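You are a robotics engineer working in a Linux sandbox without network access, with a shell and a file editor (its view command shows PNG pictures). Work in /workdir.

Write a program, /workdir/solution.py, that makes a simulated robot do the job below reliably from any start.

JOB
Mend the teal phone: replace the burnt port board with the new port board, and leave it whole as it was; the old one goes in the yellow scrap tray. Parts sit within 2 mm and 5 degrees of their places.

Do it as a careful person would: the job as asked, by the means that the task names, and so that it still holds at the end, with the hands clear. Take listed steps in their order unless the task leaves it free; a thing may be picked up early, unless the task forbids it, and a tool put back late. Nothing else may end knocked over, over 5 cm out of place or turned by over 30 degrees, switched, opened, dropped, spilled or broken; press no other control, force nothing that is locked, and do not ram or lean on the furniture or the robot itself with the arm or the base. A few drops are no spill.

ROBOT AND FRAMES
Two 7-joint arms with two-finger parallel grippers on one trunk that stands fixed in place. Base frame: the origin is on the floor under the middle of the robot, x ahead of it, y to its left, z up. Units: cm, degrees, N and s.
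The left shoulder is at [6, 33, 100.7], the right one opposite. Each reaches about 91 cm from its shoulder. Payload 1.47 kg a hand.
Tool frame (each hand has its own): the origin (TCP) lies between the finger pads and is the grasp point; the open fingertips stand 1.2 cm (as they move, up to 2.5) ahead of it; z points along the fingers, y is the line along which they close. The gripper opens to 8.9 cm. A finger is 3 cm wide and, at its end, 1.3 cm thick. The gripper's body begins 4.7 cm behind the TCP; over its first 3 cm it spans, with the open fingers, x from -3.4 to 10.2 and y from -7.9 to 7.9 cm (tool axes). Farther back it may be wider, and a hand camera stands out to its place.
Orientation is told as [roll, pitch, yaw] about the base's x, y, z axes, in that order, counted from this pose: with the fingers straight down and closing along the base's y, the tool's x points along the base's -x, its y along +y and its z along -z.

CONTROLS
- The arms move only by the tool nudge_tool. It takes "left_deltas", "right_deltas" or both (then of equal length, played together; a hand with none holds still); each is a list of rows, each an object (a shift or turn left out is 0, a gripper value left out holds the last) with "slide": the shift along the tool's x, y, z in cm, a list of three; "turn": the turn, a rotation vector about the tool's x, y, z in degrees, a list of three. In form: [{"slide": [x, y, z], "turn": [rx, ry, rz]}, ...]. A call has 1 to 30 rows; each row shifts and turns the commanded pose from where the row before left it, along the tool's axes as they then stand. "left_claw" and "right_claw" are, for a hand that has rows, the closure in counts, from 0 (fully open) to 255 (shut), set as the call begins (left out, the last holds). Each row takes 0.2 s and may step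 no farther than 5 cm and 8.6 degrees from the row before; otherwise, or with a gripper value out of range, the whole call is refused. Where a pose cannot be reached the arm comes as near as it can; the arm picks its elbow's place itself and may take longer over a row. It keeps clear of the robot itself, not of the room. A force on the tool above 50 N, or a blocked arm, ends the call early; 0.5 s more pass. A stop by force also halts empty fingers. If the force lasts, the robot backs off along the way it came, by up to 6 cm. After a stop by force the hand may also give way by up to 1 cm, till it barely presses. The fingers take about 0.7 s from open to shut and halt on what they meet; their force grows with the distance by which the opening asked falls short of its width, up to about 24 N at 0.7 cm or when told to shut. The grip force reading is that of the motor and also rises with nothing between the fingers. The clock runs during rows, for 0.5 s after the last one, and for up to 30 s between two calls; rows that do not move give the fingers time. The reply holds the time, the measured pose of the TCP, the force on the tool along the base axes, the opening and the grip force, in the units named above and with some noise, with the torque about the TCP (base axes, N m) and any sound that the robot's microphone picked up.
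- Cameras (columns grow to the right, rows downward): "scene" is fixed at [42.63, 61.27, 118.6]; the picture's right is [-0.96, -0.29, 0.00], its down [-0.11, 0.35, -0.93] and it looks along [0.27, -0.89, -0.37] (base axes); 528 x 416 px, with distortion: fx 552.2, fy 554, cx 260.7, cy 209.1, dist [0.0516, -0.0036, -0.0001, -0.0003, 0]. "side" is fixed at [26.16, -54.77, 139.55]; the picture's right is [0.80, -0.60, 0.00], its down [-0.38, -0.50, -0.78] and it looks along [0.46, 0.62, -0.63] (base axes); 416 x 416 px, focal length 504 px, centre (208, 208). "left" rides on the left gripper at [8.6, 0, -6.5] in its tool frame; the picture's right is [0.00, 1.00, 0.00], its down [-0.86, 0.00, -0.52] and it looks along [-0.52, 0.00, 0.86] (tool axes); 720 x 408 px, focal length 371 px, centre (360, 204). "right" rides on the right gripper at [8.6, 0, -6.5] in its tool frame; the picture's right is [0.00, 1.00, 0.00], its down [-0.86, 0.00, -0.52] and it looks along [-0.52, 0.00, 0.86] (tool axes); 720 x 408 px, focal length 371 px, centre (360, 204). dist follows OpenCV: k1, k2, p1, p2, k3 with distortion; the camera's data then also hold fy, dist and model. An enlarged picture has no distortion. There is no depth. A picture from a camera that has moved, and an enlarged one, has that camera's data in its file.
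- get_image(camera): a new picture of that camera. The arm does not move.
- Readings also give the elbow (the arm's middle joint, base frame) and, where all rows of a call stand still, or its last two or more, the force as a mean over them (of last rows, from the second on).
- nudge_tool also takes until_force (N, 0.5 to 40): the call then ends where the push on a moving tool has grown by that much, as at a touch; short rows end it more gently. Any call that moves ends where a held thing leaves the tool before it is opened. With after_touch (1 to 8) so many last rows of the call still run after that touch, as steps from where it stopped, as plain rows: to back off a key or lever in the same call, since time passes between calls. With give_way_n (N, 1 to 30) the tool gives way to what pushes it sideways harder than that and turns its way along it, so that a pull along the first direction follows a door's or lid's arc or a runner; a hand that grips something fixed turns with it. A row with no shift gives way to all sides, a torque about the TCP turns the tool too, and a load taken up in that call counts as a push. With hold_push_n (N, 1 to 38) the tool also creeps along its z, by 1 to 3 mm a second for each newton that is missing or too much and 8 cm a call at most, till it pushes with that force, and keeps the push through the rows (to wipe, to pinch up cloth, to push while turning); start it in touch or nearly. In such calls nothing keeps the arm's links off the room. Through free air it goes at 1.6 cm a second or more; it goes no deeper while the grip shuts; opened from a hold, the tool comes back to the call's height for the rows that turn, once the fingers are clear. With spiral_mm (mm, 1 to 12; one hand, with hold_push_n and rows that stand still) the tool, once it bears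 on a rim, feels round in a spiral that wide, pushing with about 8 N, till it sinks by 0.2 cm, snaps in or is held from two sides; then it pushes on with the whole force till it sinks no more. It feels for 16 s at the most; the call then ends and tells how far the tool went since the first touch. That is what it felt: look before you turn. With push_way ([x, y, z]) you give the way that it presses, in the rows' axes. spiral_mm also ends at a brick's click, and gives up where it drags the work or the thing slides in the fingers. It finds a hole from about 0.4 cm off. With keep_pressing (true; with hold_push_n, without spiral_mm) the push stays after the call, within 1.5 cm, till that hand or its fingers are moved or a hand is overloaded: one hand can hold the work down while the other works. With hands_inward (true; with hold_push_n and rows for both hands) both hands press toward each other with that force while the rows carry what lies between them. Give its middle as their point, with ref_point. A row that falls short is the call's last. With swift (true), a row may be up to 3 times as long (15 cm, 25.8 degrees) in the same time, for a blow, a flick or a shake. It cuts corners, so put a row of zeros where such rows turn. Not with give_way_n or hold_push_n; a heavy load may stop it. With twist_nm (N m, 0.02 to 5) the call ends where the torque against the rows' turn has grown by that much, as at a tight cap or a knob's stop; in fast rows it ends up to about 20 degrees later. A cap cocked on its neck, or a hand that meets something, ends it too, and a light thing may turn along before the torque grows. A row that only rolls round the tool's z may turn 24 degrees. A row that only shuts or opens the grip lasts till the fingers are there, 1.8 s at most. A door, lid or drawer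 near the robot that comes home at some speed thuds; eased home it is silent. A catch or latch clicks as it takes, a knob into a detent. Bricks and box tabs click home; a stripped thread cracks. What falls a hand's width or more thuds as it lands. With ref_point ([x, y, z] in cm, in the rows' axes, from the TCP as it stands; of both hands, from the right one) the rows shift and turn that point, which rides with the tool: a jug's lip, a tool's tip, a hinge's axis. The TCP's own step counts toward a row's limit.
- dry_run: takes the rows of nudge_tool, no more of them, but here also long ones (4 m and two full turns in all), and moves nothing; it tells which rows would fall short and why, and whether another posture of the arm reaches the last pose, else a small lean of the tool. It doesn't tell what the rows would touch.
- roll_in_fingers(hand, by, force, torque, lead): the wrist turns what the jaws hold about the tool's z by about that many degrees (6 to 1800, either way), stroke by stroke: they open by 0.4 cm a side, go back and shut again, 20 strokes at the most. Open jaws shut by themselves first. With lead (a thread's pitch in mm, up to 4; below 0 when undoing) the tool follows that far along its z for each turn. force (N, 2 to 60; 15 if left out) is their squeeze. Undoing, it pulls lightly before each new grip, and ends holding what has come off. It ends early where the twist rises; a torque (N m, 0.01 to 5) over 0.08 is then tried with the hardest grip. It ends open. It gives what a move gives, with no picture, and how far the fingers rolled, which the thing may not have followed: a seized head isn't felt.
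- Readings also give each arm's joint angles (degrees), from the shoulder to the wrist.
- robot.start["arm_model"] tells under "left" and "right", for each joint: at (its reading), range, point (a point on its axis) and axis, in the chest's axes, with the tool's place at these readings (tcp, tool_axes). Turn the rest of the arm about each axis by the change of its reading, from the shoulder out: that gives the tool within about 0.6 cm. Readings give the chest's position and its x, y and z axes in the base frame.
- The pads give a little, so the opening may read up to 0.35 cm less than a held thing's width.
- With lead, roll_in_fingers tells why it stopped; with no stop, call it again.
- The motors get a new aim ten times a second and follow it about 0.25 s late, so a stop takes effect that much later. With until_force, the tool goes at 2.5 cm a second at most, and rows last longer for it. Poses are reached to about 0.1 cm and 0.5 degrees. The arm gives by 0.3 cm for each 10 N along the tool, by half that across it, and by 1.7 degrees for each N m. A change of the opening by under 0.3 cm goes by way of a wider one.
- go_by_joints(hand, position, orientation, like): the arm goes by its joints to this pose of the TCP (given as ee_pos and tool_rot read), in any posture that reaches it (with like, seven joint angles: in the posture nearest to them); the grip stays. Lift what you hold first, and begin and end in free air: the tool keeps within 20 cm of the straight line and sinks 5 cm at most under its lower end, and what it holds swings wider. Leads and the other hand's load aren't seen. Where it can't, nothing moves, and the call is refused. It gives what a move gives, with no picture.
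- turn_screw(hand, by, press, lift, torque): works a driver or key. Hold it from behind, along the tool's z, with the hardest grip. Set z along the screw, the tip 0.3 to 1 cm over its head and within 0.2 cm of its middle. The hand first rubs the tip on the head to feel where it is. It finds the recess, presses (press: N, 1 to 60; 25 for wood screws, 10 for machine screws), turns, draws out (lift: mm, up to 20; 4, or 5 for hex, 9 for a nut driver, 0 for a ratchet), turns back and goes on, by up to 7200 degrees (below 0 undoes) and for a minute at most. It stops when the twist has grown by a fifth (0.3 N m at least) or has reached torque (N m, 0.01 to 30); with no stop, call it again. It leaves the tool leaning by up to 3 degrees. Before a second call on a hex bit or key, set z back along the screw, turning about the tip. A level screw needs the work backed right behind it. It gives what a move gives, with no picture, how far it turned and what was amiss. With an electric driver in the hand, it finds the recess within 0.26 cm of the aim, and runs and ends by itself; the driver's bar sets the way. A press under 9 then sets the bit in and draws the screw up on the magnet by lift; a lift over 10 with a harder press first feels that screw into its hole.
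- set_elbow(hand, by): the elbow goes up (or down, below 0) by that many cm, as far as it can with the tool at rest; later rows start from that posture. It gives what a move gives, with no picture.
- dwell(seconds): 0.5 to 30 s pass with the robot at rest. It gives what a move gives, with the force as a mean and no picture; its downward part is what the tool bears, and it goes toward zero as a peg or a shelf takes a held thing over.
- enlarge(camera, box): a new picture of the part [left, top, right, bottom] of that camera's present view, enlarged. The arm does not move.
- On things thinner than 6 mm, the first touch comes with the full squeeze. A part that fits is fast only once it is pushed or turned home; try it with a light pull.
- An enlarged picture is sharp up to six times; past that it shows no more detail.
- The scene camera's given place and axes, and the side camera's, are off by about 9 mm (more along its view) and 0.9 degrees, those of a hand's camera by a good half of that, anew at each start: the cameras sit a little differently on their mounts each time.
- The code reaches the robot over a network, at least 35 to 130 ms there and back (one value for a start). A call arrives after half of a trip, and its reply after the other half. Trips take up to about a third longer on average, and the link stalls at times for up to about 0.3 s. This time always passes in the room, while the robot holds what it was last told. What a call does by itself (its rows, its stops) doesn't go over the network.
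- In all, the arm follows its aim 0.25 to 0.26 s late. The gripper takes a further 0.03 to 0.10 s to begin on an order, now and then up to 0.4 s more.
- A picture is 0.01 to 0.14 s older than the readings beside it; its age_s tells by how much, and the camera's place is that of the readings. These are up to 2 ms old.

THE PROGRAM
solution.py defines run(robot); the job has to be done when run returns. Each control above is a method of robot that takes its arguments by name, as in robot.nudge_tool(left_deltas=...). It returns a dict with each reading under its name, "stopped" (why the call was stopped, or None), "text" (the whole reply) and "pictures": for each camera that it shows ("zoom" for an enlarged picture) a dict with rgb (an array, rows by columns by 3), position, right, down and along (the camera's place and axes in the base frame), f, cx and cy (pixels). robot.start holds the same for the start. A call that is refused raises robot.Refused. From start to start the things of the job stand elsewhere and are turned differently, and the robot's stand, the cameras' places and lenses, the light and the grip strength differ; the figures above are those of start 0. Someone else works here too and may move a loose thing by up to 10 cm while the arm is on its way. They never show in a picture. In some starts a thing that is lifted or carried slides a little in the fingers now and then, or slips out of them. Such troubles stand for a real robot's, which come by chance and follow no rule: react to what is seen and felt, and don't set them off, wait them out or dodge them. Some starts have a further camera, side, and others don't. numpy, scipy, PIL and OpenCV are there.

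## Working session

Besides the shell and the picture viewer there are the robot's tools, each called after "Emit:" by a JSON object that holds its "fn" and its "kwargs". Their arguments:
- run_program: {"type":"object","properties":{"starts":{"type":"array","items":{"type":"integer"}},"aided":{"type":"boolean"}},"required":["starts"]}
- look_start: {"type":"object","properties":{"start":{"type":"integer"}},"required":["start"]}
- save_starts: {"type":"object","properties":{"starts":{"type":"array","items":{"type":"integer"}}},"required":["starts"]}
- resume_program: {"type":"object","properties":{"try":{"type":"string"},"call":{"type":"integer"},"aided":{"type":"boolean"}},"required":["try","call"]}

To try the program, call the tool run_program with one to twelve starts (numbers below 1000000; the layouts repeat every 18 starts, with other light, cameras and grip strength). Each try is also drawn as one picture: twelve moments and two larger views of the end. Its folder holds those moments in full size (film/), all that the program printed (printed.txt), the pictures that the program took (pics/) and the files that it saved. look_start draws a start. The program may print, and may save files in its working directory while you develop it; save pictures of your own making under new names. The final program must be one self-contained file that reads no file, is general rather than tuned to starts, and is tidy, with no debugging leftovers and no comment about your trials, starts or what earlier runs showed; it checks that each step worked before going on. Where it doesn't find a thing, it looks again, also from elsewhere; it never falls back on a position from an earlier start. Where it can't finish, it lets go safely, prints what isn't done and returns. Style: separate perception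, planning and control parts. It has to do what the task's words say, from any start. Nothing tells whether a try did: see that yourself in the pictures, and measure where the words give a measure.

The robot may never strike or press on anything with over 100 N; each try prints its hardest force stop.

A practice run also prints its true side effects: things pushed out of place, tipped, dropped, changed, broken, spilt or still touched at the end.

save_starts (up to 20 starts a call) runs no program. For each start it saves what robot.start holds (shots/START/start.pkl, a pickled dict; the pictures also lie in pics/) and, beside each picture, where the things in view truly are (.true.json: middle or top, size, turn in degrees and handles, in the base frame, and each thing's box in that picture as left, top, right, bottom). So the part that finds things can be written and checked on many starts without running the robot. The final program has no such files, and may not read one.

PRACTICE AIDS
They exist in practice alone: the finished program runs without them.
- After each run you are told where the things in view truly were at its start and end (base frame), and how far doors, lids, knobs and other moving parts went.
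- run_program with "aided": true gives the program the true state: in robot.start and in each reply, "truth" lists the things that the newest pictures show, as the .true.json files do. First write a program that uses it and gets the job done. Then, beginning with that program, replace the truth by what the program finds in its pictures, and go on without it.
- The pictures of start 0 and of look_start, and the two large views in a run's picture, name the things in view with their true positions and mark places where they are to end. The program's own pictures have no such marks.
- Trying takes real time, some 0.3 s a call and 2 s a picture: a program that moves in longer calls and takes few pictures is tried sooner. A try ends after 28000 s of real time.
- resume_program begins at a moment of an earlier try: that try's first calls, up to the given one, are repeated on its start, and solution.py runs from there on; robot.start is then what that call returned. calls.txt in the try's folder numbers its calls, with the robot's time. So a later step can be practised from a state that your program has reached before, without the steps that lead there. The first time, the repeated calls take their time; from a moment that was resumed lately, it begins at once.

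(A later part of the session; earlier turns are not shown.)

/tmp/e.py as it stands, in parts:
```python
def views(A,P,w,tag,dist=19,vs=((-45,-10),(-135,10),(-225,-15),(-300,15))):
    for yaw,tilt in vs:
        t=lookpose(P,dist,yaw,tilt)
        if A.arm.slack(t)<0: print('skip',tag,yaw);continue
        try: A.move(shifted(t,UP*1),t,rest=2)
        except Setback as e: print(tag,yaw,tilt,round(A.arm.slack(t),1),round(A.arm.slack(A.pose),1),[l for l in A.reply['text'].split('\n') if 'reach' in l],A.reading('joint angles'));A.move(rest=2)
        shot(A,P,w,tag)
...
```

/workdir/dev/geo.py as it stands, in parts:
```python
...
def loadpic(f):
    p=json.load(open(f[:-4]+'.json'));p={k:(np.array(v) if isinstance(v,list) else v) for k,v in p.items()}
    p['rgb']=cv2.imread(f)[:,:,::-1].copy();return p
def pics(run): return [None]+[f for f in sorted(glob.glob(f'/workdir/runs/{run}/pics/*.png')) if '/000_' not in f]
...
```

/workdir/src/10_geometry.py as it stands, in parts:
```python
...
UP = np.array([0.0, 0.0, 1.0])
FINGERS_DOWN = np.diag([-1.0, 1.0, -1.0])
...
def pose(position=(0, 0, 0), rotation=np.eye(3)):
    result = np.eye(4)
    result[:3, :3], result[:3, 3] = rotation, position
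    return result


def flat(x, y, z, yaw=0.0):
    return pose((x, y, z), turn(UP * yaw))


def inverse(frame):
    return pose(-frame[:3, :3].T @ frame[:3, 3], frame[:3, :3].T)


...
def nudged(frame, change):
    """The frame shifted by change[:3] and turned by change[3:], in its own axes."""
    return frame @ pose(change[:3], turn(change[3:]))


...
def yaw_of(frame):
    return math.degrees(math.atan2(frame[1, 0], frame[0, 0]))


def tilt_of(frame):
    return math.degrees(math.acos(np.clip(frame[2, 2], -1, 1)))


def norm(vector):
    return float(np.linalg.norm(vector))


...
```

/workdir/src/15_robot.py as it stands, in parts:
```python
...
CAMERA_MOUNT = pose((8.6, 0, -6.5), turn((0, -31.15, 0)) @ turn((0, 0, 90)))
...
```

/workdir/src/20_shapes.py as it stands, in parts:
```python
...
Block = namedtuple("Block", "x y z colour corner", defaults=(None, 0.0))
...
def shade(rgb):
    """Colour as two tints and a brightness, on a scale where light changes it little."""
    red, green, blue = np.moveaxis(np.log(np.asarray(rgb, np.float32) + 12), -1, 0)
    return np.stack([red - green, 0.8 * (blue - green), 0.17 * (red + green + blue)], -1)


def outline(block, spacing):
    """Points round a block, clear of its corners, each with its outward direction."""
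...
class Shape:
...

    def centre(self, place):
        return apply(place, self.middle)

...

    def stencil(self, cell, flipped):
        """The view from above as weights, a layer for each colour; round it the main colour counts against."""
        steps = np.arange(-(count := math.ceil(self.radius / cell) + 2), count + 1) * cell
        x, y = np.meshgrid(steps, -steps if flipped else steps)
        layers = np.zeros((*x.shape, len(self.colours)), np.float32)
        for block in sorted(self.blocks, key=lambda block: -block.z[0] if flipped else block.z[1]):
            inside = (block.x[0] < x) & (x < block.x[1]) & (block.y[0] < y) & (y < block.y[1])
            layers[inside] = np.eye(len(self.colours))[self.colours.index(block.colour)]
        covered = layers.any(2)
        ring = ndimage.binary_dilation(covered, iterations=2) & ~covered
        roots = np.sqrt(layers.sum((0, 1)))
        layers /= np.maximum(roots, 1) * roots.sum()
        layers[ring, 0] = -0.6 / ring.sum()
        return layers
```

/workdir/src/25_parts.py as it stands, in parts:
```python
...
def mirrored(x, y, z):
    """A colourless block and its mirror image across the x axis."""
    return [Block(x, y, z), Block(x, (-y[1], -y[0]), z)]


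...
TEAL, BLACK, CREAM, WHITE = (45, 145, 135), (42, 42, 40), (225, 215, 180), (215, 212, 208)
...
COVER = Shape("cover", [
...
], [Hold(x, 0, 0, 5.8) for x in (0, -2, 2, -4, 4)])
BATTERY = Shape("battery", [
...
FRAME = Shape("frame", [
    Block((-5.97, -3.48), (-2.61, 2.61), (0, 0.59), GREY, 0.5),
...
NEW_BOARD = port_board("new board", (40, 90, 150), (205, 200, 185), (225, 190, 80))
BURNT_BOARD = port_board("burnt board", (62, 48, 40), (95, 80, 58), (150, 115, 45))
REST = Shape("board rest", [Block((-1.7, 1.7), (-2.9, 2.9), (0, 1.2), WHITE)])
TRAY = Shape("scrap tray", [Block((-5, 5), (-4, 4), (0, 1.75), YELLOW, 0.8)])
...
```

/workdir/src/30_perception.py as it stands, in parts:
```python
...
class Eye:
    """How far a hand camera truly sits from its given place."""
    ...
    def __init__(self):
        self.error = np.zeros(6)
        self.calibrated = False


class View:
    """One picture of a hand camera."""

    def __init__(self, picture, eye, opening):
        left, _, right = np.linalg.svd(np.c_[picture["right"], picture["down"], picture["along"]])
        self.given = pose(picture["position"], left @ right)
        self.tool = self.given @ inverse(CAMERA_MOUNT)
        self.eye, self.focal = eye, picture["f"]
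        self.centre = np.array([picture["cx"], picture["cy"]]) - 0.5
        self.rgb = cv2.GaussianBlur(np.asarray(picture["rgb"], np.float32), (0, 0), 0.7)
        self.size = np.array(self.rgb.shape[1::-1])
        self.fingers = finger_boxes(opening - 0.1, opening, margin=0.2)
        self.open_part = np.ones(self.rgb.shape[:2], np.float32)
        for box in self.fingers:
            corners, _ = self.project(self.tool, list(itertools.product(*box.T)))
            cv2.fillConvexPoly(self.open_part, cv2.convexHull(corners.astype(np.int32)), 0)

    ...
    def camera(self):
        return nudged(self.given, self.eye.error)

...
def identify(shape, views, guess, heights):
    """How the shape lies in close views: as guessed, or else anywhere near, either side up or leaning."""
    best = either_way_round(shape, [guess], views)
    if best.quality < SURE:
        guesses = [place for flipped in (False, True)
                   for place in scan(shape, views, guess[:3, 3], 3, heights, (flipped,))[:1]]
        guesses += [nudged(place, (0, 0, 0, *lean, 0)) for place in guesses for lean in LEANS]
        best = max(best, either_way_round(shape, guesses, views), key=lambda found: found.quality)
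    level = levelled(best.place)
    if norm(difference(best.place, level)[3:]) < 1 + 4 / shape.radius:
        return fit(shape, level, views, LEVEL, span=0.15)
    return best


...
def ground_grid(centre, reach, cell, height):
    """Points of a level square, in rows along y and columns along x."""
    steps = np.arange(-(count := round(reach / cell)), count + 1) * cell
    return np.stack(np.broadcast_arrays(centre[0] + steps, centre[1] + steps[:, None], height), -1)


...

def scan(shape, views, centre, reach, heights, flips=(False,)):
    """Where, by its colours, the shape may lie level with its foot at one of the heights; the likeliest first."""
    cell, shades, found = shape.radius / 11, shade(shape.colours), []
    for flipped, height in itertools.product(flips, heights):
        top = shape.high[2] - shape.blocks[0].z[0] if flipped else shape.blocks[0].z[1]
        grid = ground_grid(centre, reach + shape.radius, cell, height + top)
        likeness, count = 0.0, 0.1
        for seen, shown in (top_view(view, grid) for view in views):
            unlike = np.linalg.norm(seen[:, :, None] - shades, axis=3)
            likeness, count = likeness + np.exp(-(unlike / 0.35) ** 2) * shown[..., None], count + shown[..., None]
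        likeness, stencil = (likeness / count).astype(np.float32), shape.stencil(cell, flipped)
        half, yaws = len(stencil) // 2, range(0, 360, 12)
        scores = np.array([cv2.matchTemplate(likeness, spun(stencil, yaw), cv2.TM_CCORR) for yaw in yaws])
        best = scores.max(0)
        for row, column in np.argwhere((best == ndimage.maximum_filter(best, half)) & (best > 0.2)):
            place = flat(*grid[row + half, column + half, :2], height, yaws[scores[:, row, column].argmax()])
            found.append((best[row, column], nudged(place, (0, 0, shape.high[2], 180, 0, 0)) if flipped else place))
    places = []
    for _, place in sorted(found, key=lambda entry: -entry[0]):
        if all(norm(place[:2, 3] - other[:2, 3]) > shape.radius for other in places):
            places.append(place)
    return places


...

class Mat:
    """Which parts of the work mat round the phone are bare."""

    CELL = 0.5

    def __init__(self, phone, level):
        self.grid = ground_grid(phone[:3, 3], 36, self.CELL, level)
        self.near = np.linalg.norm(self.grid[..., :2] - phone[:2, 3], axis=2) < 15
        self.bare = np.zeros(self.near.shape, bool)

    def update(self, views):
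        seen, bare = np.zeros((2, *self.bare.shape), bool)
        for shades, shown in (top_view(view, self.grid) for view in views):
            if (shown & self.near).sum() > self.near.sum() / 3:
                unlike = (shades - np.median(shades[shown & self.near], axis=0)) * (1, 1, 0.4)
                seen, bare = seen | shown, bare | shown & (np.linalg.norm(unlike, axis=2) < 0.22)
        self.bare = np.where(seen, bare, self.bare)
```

View /workdir/pics/a.png

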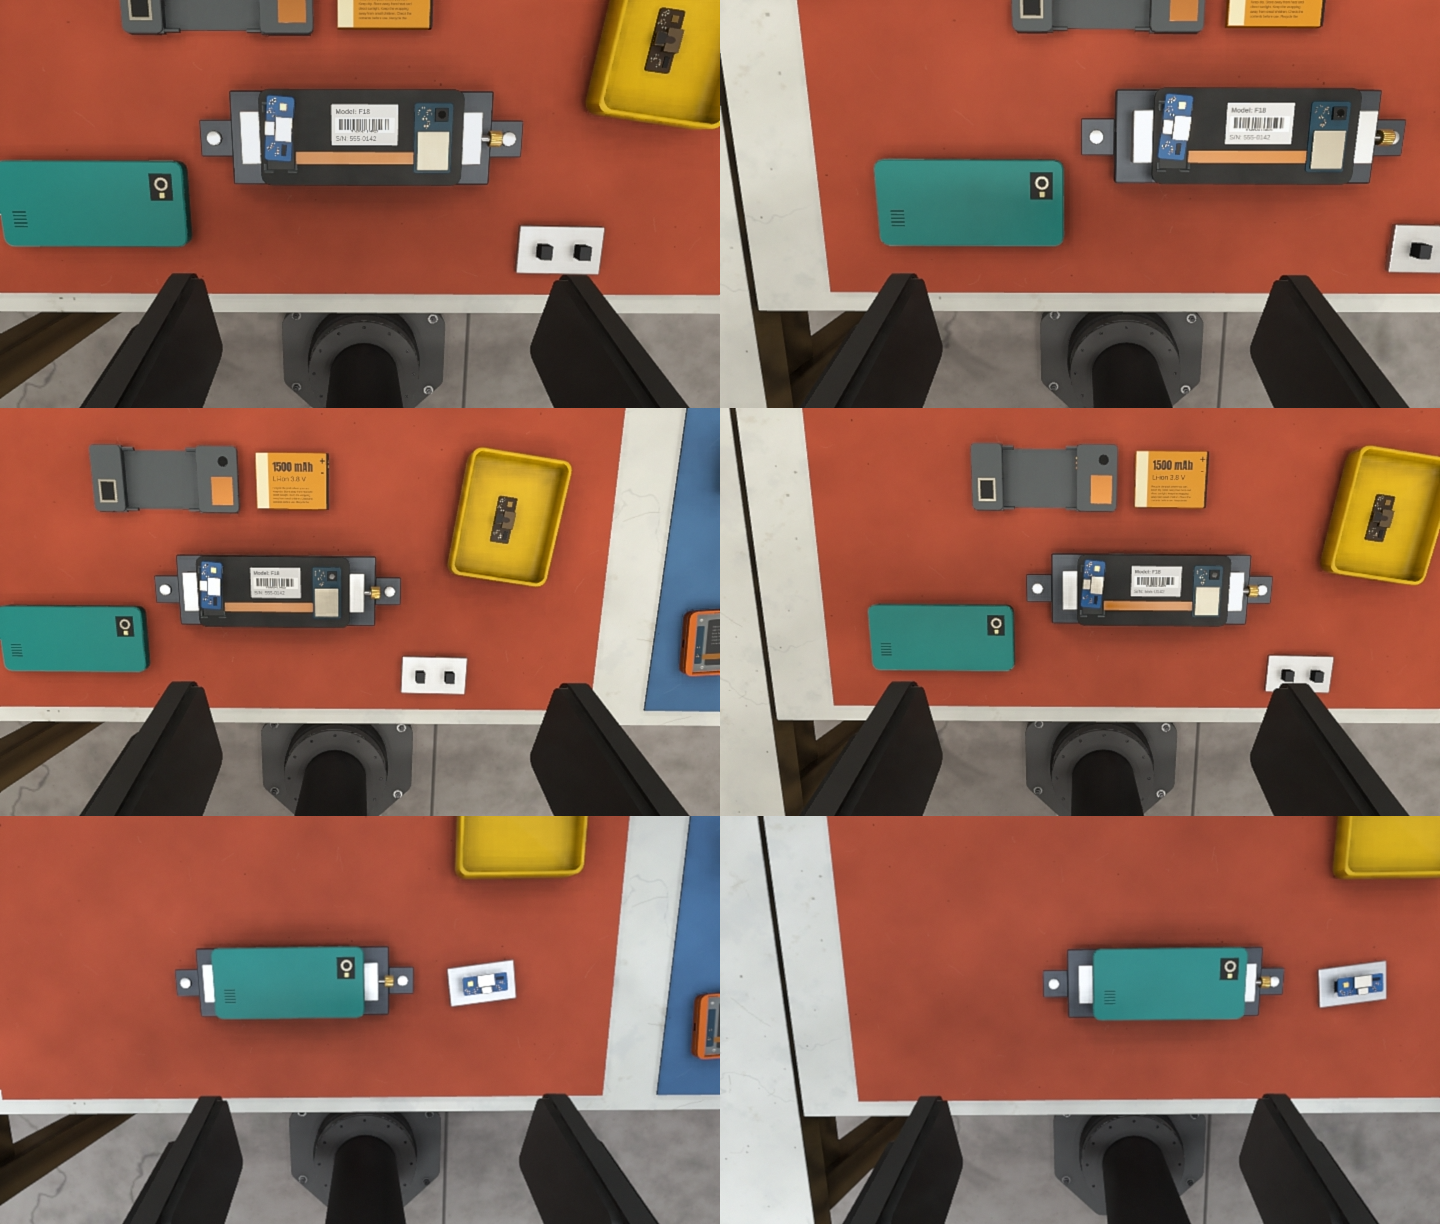

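```bash
cd /workdir; python3 - <<'E'
s=open('src/20_shapes.py').read()
i=s.index('    def stencil')
s=s[:i]+'''    def stencil(self, cell, flipped):
        """The view from above as weights, a layer for each colour.

        The first layer sums to one, and counts its colour against where it goes on beyond the outline.
        The other layers sum to one together.
        """
        steps = np.arange(-(count := math.ceil(self.radius / cell) + 2), count + 1) * cell
        x, y = np.meshgrid(steps, -steps if flipped else steps)
        layers = np.zeros((*x.shape, len(self.colours)), np.float32)
        for block in sorted(self.blocks, key=lambda block: -block.z[0] if flipped else block.z[1]):
            inside = (block.x[0] < x) & (x < block.x[1]) & (block.y[0] < y) & (y < block.y[1])
            layers[inside] = np.eye(len(self.colours))[self.colours.index(block.colour)]
        covered, roots = layers.any(2), np.sqrt(layers.sum((0, 1)))
        layers /= np.maximum(roots * np.r_[roots[0], np.full(len(roots) - 1, roots[1:].sum())], 1)
        ring = ndimage.binary_dilation(covered, iterations=2) & ~covered
        layers[ring, 0] = -1 / ring.sum()
        return layers


'''
s=s.replace('np.float32) + 12)','np.float32) + 20)').replace('np.stack([red - green, 0.8 * (blue - green), 0.17 * (red + green + blue)], -1)','np.stack([1.1 * (red - green), 0.9 * (blue - green), 0.18 * (red + green + blue)], -1)')
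open('src/20_shapes.py','w').write(s)
s=open('src/30_perception.py').read()
i=s.index('def scan');j=s.index('class Mat')
s=s[:i]+'''def likeness(shape, views, grid):
    """For each of the shape's colours, how much each point of the grid looks like it in the views."""
    total, count = 0.0, 0.1
    for shades, shown in (top_view(view, grid) for view in views):
        unlike = np.square(shades - shade(shape.colours)[:, None, None]).sum(3)
        total, count = total + np.exp(-unlike / 0.35 ** 2) * shown, count + shown
    return (total / count).astype(np.float32)


def match(layers, stencil, yaw):
    """How well the stencil, turned by yaw, matches at each point: the main colour must, the others should."""
    half = len(stencil) // 2
    spin = cv2.getRotationMatrix2D((half, half), -yaw, 1)
    main, *others = (cv2.filter2D(layer, -1, cv2.warpAffine(weights, spin, weights.shape),
                                  borderType=cv2.BORDER_CONSTANT)
                     for layer, weights in zip(layers, np.moveaxis(stencil, 2, 0)) if weights.any())
    return main * (0.4 + 0.6 * (sum(others) if others else 0.5))


Candidate = namedtuple("Candidate", "place score")


def scan(shape, views, centre, reach, heights, flips=(False,)):
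    """Where, by its colours, the shape may lie level with its foot at one of the heights; the likeliest first."""
    cell, yaws, found = shape.radius / 10, range(0, 360, 12), []
    for flipped, height in itertools.product(flips, heights):
        top = shape.high[2] - shape.blocks[0].z[0] if flipped else shape.blocks[0].z[1]
        grid = ground_grid(centre, reach + shape.radius, cell, height + top)
        layers, stencil = likeness(shape, views, grid), shape.stencil(cell, flipped)
        scores = np.array([match(layers, stencil, yaw) for yaw in yaws])
        best = scores.max(0)
        for row, column in np.argwhere((best == ndimage.maximum_filter(best, 11)) & (best > 0.08)):
            place = flat(*grid[row, column, :2], height, yaws[scores[:, row, column].argmax()])
            found.append(Candidate(place @ shape.side_up(flipped), best[row, column]))
    kept = []
    for candidate in sorted(found, key=lambda candidate: -candidate.score)[:100]:
        if all(norm(candidate.place[:2, 3] - other.place[:2, 3]) > shape.radius for other in kept):
            kept.append(candidate)
    return kept


'''+s[j:]
s=s.replace('''        guesses = [place for flipped in (False, True)
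                   for place in scan(''','''        guesses = [place for flipped in (False, True)
                   for place, _ in scan(''')
s=s.replace('''    def __init__(self, picture, eye, opening):
        left, _, right = np.linalg.svd(np.c_[picture["right"], picture["down"], picture["along"]])
        self.given = pose(picture["position"], left @ right)
        self.tool = self.given @ inverse(CAMERA_MOUNT)
        self.eye, self.focal = eye, picture["f"]''','''    def __init__(self, picture, tool, eye, opening):
        self.tool, self.mount = tool, tool @ CAMERA_MOUNT
        self.eye, self.focal = eye, picture["f"]''').replace('nudged(self.given, self.eye.error)','nudged(self.mount, self.eye.error)')
open('src/30_perception.py','w').write(s)
s=open('src/20_shapes.py').read()
s=s.replace('''    def centre(self''','''    def side_up(self, flipped):
        """The thing's frame as it lies on a level surface at the origin."""
        return pose(UP * self.high[2], FINGERS_DOWN * (-1, -1, 1)) if flipped else np.eye(4)

    def centre(self''')
open('src/20_shapes.py','w').write(s)
s=open('src/25_parts.py').read()
s=s.replace('[Block((-1.7, 1.7), (-2.9, 2.9), (0, 1.2), WHITE)]','[Block((-1.7, 1.7), (-2.9, 2.9), (0, 0.3), WHITE),\n                            *mirrored((-0.45, 0.45), (0.75, 1.6), (0, 1.2))]')
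open('src/25_parts.py','w').write(s)
E
cd dev; cat >> geo.py <<'E'
def campose(p):
    u,_,vt=np.linalg.svd(np.c_[p['right'],p['down'],p['along']]);return pose(p['position'],u@vt)
def GV(f,eye,op=8.9):
    p=loadpic(f) if isinstance(f,str) else f
    return View(p,campose(p)@inverse(CAMERA_MOUNT),eye,op)
def EYE(*e):
    y=Eye();y.error=np.array(e,float);return y
def ps(p): return '%s y%.0f t%.0f'%(p[:3,3].round(2),yaw_of(p),tilt_of(p))
E
cat > t7.py <<'E'
from geo import *
P=pics('024_start12');Q=pics('025_start38');eR=EYE(-0.499,0.463,0.758,-0.107,0.047,-0.189);eL=EYE(-0.48,0.03,-0.4,-0.114,-0.637,0.444)
for fs,e in (((P[54],P[55]),eR),((P[65],P[66]),eR),((Q[7],Q[8]),eL)):
    vs=[GV(f,e) for f in fs]
    for S in (NEW_BOARD,BURNT_BOARD,COVER,FRAME,BATTERY,TRAY):
        t=time.time();c=scan(S,vs,(58,0),25,[74.2,75.4,76.5],(False,True)[:1+(S.radius<3)])
        print(S.name,' | '.join('%.2f %s'%(k.score,ps(k.place)) for k in c[:3]),'%.1fs'%(time.time()-t))
E
python3 t7.py
```

```text
new board 0.08 [58.62  6.01 76.5 ] y-96 t0 12.2s
burnt board 0.47 [ 64.22 -18.45  74.2 ] y-96 t0 | 0.37 [ 63.39 -16.37  76.93] y-96 t180 | 0.33 [55.72 -0.21 76.5 ] y180 t0 12.1s
cover 0.26 [53.89 19.16 74.2 ] y-96 t0 0.9s
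frame 0.21 [40.39 16.96 74.2 ] y84 t0 | 0.19 [40.39 -7.17 74.2 ] y-96 t0 | 0.18 [65.83  9.78 75.4 ] y-96 t0 1.3s
battery 0.18 [65.01 -0.37 74.2 ] y-108 t0 1.4s
scrap tray 0.30 [ 61.23 -16.8   74.2 ] y0 t0 0.4s
new board 0.11 [58.62  6.01 76.5 ] y-96 t0 11.9s
burnt board 0.39 [ 64.22 -18.45  74.2 ] y-96 t0 | 0.32 [55.72 -0.21 76.5 ] y0 t0 | 0.31 [55.72  2.9  76.5 ] y0 t0 12.3s
cover 0.30 [53.89 19.16 74.2 ] y-84 t0 0.8s
frame 0.53 [67.13  9.78 74.2 ] y-96 t0 | 0.25 [40.39 13.7  76.5 ] y84 t0 | 0.17 [58.65 -1.3  74.2 ] y-96 t0 1.3s
battery 0.56 [66.85 -0.37 75.4 ] y-96 t0 | 0.09 [ 66.85 -20.29  74.2 ] y0 t0 1.3s
scrap tray 0.34 [ 63.82 -17.45  75.4 ] y168 t0 0.4s
new board 0.14 [ 63.8  -26.74  75.83] y84 t180 | 0.13 [ 45.15 -26.32  76.93] y96 t180 | 0.12 [ 61.11 -26.74  75.83] y96 t180 12.1s
burnt board 0.26 [38.93 26.53 74.63] y-96 t180 | 0.20 [40.59 25.29 75.83] y0 t180 | 0.14 [39.97 -6.22 74.63] y0 t180 12.2s
cover 0.25 [53.21  5.47 75.4 ] y-84 t0 0.9s
frame 0.18 [32.56 -9.78 75.4 ] y-96 t0 | 0.18 [ 39.74 -11.74  76.5 ] y-84 t0 | 0.18 [33.87 17.61 76.5 ] y96 t0 1.5s
battery 0.12 [ 63.9  -15.12  75.4 ] y180 t0 | 0.09 [63.53 -9.96 74.2 ] y0 t0 1.4s
scrap tray 0.26 [ 63.17 -12.28  75.4 ] y120 t0 0.5s
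```

```bash
cd /workdir; wc -l src/*.py dev/*; cat src/10_geometry.py src/15_robot.py src/20_shapes.py src/25_parts.py
```

```text
  107 src/10_geometry.py
   53 src/15_robot.py
  102 src/20_shapes.py
   66 src/25_parts.py
  241 src/30_perception.py
  201 src/40_planning.py
  128 src/50_control.py
  225 src/90_job.py
   25 dev/cal0.py
   22 dev/cal1.py
   14 dev/col.py
   18 dev/dbg.py
   19 dev/ds.py
    2 dev/err12.npy
    4 dev/full.sh
   42 dev/geo.py
   45 dev/kin.py
    6 dev/lay.py
   77 dev/lib.py
   47 dev/log.py
    4 dev/mk.sh
   14 dev/mont.py
   20 dev/slip.py
   10 dev/t1.py
   13 dev/t2.py
   12 dev/t3.py
   21 dev/t4.py
   11 dev/t5.py
   14 dev/t6.py
    7 dev/t7.py
 1570 total
import contextlib
import itertools
import math
from collections import namedtuple

import cv2
import numpy as np
from scipy import ndimage
from scipy.spatial.transform import Rotation

# ======================================================================
# Geometry: poses are 4 x 4 matrices, in cm and degrees
# ======================================================================

UP = np.array([0.0, 0.0, 1.0])
FINGERS_DOWN = np.diag([-1.0, 1.0, -1.0])


def turn(vector):
    return Rotation.from_rotvec(vector, degrees=True).as_matrix()


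def turn_of(rotation):
    return Rotation.from_matrix(rotation).as_rotvec(degrees=True)


def pose(position=(0, 0, 0), rotation=np.eye(3)):
    result = np.eye(4)
    result[:3, :3], result[:3, 3] = rotation, position
    return result


def flat(x, y, z, yaw=0.0):
    return pose((x, y, z), turn(UP * yaw))


def inverse(frame):
    return pose(-frame[:3, :3].T @ frame[:3, 3], frame[:3, :3].T)


def apply(frame, points):
    return np.asarray(points, float) @ frame[:3, :3].T + frame[:3, 3]


def shifted(frame, vector):
    return pose(frame[:3, 3] + vector, frame[:3, :3])


def nudged(frame, change):
    """The frame shifted by change[:3] and turned by change[3:], in its own axes."""
    return frame @ pose(change[:3], turn(change[3:]))


def difference(frame, other):
    """The change that nudges frame onto other."""
    between = inverse(frame) @ other
    return np.r_[between[:3, 3], turn_of(between[:3, :3])]


def yaw_of(frame):
    return math.degrees(math.atan2(frame[1, 0], frame[0, 0]))


def tilt_of(frame):
    return math.degrees(math.acos(np.clip(frame[2, 2], -1, 1)))


def norm(vector):
    return float(np.linalg.norm(vector))


def unit(vector):
    return np.asarray(vector, float) / max(norm(vector), 1e-9)


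def swing(start, end):
    """The shortest rotation vector that takes one direction to another."""
    axis = np.cross(start, end)
    return unit(axis) * math.degrees(math.atan2(norm(axis), np.dot(start, end)))


def tool_rotation(yaw, lean=(0, 0, 0)):
    """Fingers down, turned by yaw about the vertical, then leant by a level rotation vector."""
    return turn(lean) @ turn(UP * yaw) @ FINGERS_DOWN


def yaw_and_lean(tool):
    lean = swing(-UP, tool[:3, 2])
    return yaw_of(turn(-lean) @ tool[:3, :3] @ FINGERS_DOWN), lean


def levelled(frame):
    """The frame without its tilt, whichever side is up."""
    up = frame[:3, 2] * np.sign(frame[2, 2])
    return pose(frame[:3, 3], turn(swing(up, UP)) @ frame[:3, :3])


def boxes_meet(frame, boxes, other_frame, other_boxes):
    """Whether any box of one set cuts any of the other; a box is its lowest and its highest corner."""
    first, second = frame[:3, :3].T, other_frame[:3, :3].T
    axes = np.r_[first, second, np.cross(first[:, None], second).reshape(9, 3)]
    (middle, half), (other_middle, other_half) = (
        (apply(place, corners.mean(1)) @ axes.T, np.ptp(corners, axis=1) / 2 @ np.abs(axes @ place[:3, :3]).T)
        for place, corners in ((frame, boxes), (other_frame, other_boxes)))
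    return bool((np.abs(middle[:, None] - other_middle) <= half[:, None] + other_half + 1e-9).all(2).any())


# ======================================================================
# The robot's build
# ======================================================================

CAMERA_MOUNT = pose((8.6, 0, -6.5), turn((0, -31.15, 0)) @ turn((0, 0, 90)))
SIGHT_ANGLE = 22.0
OPENINGS = (0, 1.9, 3.67, 4.68, 5.8, 6.47, 7.5, 8.9)
TIP_REACHES = (2.45, 2.51, 2.45, 2.34, 2.15, 1.99, 1.75, 1.24)
CLAW_COUNTS = (255, 200, 150, 120, 90, 70, 40, 0)
WIDE_OPEN = OPENINGS[-1]
FINGER_HALF_WIDTH, FINGER_THICKNESS = 1.45, 1.3
GRIPPER_BODY = np.array([[(-3.6, -8.1, -7.7), (10.4, 8.1, -4.5)], [(-5.5, -8.1, -25.0), (11.5, 8.1, -7.7)]])


def tip_reach(opening):
    """How far the fingertips stand ahead of the TCP."""
    return float(np.interp(opening, OPENINGS, TIP_REACHES))


class Arm:
    """Which tool poses one arm can take."""

    def __init__(self, start, side):
        model = start["arm_model"][side]
        points = np.array(model["point"])
        wrist = np.array(model["tool_axes"]) @ (points[5] - model["tcp"])
        self.side = side
        self.sign = 1 if side == "left" else -1
        self.shoulder = start["chest position"] + points[0] @ np.array(start["chest axes"])
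        self.length = norm(points[3] - points[0]) + norm(points[5] - points[3])
        self.wrist_back, self.wrist_aside = -wrist[2], norm(wrist[:2])

    def wound(self, yaw):
        """The yaw counted the way the last joint gets there."""
        return self.sign * ((self.sign * yaw + 15) % 360 - 15)

    def slack(self, tool):
        """The reach that is left at this pose, in cm; below 0 where the pose can't be taken."""
        if not 25 <= self.sign * self.wound(yaw_and_lean(tool)[0]) <= 305:
            return -99.0
        x, y, z = apply(inverse(tool), self.shoulder)
        return self.length - 0.3 - math.hypot(math.hypot(x, y) - self.wrist_aside, z + self.wrist_back)


def finger_boxes(narrowest, widest, margin=0.0):
    """The room that the fingers take as they move between two openings, in the tool's frame."""
    inner, outer, tip = narrowest / 2, widest / 2 + FINGER_THICKNESS + margin, tip_reach(narrowest)
    half = FINGER_HALF_WIDTH + margin
    boxes = np.array([[(-half, inner, tip - 1.6), (half, outer, tip)],
                      [(-half, inner, -5.0), (half, outer + 1.1, tip - 1.6)]])
    return np.r_[boxes, np.sort(boxes * (1, -1, 1), axis=1)]


# ======================================================================
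# What the things look like
# ======================================================================

Block = namedtuple("Block", "x y z colour corner", defaults=(None, 0.0))
Hold = namedtuple("Hold", "x y yaw width")


def shade(rgb):
    """Colour as two tints and a brightness, on a scale where light changes it little."""
    red, green, blue = np.moveaxis(np.log(np.asarray(rgb, np.float32) + 20), -1, 0)
    return np.stack([1.1 * (red - green), 0.9 * (blue - green), 0.18 * (red + green + blue)], -1)


def outline(block, spacing):
    """Points round a block, clear of its corners, each with its outward direction."""
    points, outward = [], []
    for across, along in ((0, 1), (1, 0)):
        low, high = block[along]
        clear = max(block.corner, 0.15 * min(high - low, 0.8))
        count = max(1, round((high - low - 2 * clear) / spacing))
        for place in low + clear + (high - low - 2 * clear) * (np.arange(count) + 0.5) / count:
            for edge, sign in zip(block[across], (-1, 1)):
                points.append(np.eye(3)[across] * edge + np.eye(3)[along] * place)
                outward.append(np.eye(3)[across] * sign)
    return np.array(points), np.array(outward)


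def bounds(blocks):
    """The blocks' lowest and highest corners."""
    return np.array([block[:3] for block in blocks], float).transpose(0, 2, 1)


def screened(points, eye, boxes):
    """Which points have one of the boxes between them and the eye."""
    way = (eye - points)[:, None] + 1e-9
    low, high = (boxes[:, 0] - points[:, None]) / way, (boxes[:, 1] - points[:, None]) / way
    return (np.maximum(np.minimum(low, high).max(2), 0) < np.maximum(low, high).min(2)).any(1)


class Shape:
    """A thing as blocks about the middle of its foot, with the holds by which it may be taken, best first.

    The first block has the thing's main colour. One with no height is a print; one with no colour only takes room.
    """

    def __init__(self, name, blocks, holds=()):
        self.name, self.holds = name, holds
        self.blocks = [block for block in blocks if block.colour]
        self.colours = list(dict.fromkeys(block.colour for block in self.blocks))
        self.boxes = bounds([block for block in blocks if block.z[1] > block.z[0]])
        self.low, self.high = self.boxes[:, 0].min(0), self.boxes[:, 1].max(0)
        self.middle = (self.low + self.high) / 2
        self.radius = norm(self.high - self.middle)
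        self.corners = np.array(list(itertools.product(*zip(self.low, self.high))))
        columns = []
        for block in self.blocks:
            points, outward = outline(block, min(0.3, self.radius / 16))
            printed = block.z[0] == block.z[1]
            for height, face in ((block.z[1], 1), (block.z[0], -1))[:1 if printed else 2]:
                columns += [(point + UP * height, way, face, printed, shade(block.colour), len(points) ** -0.5)
                            for point, way in zip(points, outward)]
        self.points, self.outward, self.face, self.printed, self.shades, self.weights = map(np.array, zip(*columns))

    def side_up(self, flipped):
        """The thing's frame as it lies on a level surface at the origin."""
        return pose(UP * self.high[2], FINGERS_DOWN * (-1, -1, 1)) if flipped else np.eye(4)

    def centre(self, place):
        return apply(place, self.middle)

    def lowest(self, place):
        return apply(place, self.corners)[:, 2].min()

    def edges_seen_from(self, eye):
        """The edge points that show as a print's border or a block's silhouette."""
        to_eye = eye - self.points
        face_shows = to_eye[:, 2] * self.face > 0
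        side_shows = (to_eye * self.outward).sum(1) > 0
        shows = np.where(self.printed, face_shows, face_shows != side_shows)
        just_outside = self.points + 0.02 * self.outward + 0.02 * UP * np.sign(to_eye[:, 2:])
        return np.flatnonzero(shows & ~screened(just_outside, eye, self.boxes))

    def stencil(self, cell, flipped):
        """The view from above as weights, a layer for each colour.

        The first layer sums to one, and counts its colour against where it goes on beyond the outline.
        The other layers sum to one together.
        """
        steps = np.arange(-(count := math.ceil(self.radius / cell) + 2), count + 1) * cell
        x, y = np.meshgrid(steps, -steps if flipped else steps)
        layers = np.zeros((*x.shape, len(self.colours)), np.float32)
        for block in sorted(self.blocks, key=lambda block: -block.z[0] if flipped else block.z[1]):
            inside = (block.x[0] < x) & (x < block.x[1]) & (block.y[0] < y) & (y < block.y[1])
            layers[inside] = np.eye(len(self.colours))[self.colours.index(block.colour)]
        covered, roots = layers.any(2), np.sqrt(layers.sum((0, 1)))
        layers /= np.maximum(roots * np.r_[roots[0], np.full(len(roots) - 1, roots[1:].sum())], 1)
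        ring = ndimage.binary_dilation(covered, iterations=2) & ~covered
        layers[ring, 0] = -1 / ring.sum()
        return layers


def mark(x, y, z, colour):
    return Block(x, y, (z, z), colour)


def mirrored(x, y, z):
    """A colourless block and its mirror image across the x axis."""
    return [Block(x, y, z), Block(x, (-y[1], -y[0]), z)]


def port_board(name, base, metal, pad):
    return Shape(name, [
        Block((-0.8, 0.8), (-1.9, 1.9), (0, 0.11), base, 0.2),
        Block((-0.14, 0.78), (-0.68, 0.68), (0.11, 0.43), metal),
        Block((-0.77, -0.25), (-0.38, 0.38), (0.11, 0.42), metal),
        Block((0.01, 0.39), (1.11, 1.49), (0.11, 0.21), pad),
        Block((0.2, 0.5), (-1.6, -0.9), (0.11, 0.18), BLACK),
    ], [Hold(0, y, 90, 1.6) for y in (0, -1, 1)] + [Hold(x, 0, 0, 3.8) for x in (0, -1, 1)])


TEAL, BLACK, CREAM, WHITE = (45, 145, 135), (42, 42, 40), (225, 215, 180), (215, 212, 208)
GREY, ORANGE, COPPER, YELLOW = (92, 95, 93), (218, 145, 48), (228, 155, 85), (205, 158, 25)

COVER = Shape("cover", [
    Block((-6.19, 6.19), (-2.89, 2.89), (0, 0.8), TEAL, 0.7),
    mark((4.0, 5.49), (0.32, 2.1), 0.87, BLACK),
], [Hold(x, 0, 0, 5.8) for x in (0, -2, 2, -4, 4)])
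BATTERY = Shape("battery", [
    mark((-1.97, 2.75), (-2.2, 2.2), 0.52, ORANGE),
    mark((-2.95, -1.97), (-2.19, 2.19), 0.52, CREAM),
    Block((-2.95, 2.95), (-2.2, 2.2), (0, 0.5)),
], [Hold(x, 0, 0, 4.4) for x in (0, -1.5, 1.5)] + [Hold(0, y, 90, 5.9) for y in (0, -1, 1)])
FRAME = Shape("frame", [
    Block((-5.97, -3.48), (-2.61, 2.61), (0, 0.59), GREY, 0.5),
    Block((2.61, 5.97), (-2.61, 2.61), (0, 0.59), GREY, 0.5),
    Block((-3.48, 2.61), (-2.34, 2.34), (0.05, 0.13), GREY, 1.2),
    mark((-5.42, -4.02), (-1.9, -0.1), 0.635, CREAM),
    mark((-5.26, -4.18), (-1.73, -0.26), 0.635, BLACK),
    mark((3.77, 5.49), (-2.0, 0.21), 0.635, COPPER),
    *mirrored((-3.4, -2.4), (2.25, 2.45), (0, 0.4)), *mirrored((1.6, 2.6), (2.25, 2.45), (0, 0.4)),
], [Hold(x, 0, 0, 5.22) for x in (4.3, -4.7)])
NEW_BOARD = port_board("new board", (40, 90, 150), (205, 200, 185), (225, 190, 80))
BURNT_BOARD = port_board("burnt board", (62, 48, 40), (95, 80, 58), (150, 115, 45))
REST = Shape("board rest", [Block((-1.7, 1.7), (-2.9, 2.9), (0, 0.3), WHITE),
                            *mirrored((-0.45, 0.45), (0.75, 1.6), (0, 1.2))])
TRAY = Shape("scrap tray", [Block((-5, 5), (-4, 4), (0, 1.75), YELLOW, 0.8)])
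TRAY_WALLS = bounds([*mirrored((-5, 5), (3.7, 4), (0, 1.8)), Block((-5, 5), (-4, 4), (0, 0.4)),
                     Block((-5, -4.7), (-4, 4), (0, 1.8)), Block((4.7, 5), (-4, 4), (0, 1.8))])
TRAY_FLOOR = 0.4

# The opened phone in its holder, in the frame of the cover as it sits on the phone.
PHONE_HEIGHT = 2.15
PHONE = Shape("phone", [
    Block((-6.21, 6.21), (-2.9, 2.9), (-0.22, -0.04), BLACK, 0.7),
    mark((-1.83, 2.21), (-0.42, 2.02), 0, WHITE),
    mark((-4.03, 3.25), (-1.57, -0.83), 0, (215, 135, 50)),
    Block((3.25, 5.6), (-2.1, 2.1), (-0.05, 0.35)),
    *mirrored((-6.05, -3.9), (1.55, 2.15), (-0.05, 0.23)),
    Block((-7.5, 7.5), (-2.9, 2.9), (-1.4, -0.15)),
    Block((-8.45, 8.45), (-2.95, 2.95), (-2.2, -1.35)),
    Block((-10.35, 10.35), (-1.15, 1.15), (-2.2, -1.2)),
    Block((7.5, 10.0), (-0.6, 0.6), (-1.4, -0.2)),
])
SEATS = {COVER: flat(0, 0, 0), BATTERY: flat(-0.41, 0, 0.15), FRAME: flat(0, 0, 0),
         NEW_BOARD: flat(-4.97, 0, 0), BURNT_BOARD: flat(-4.97, 0, 0)}
```

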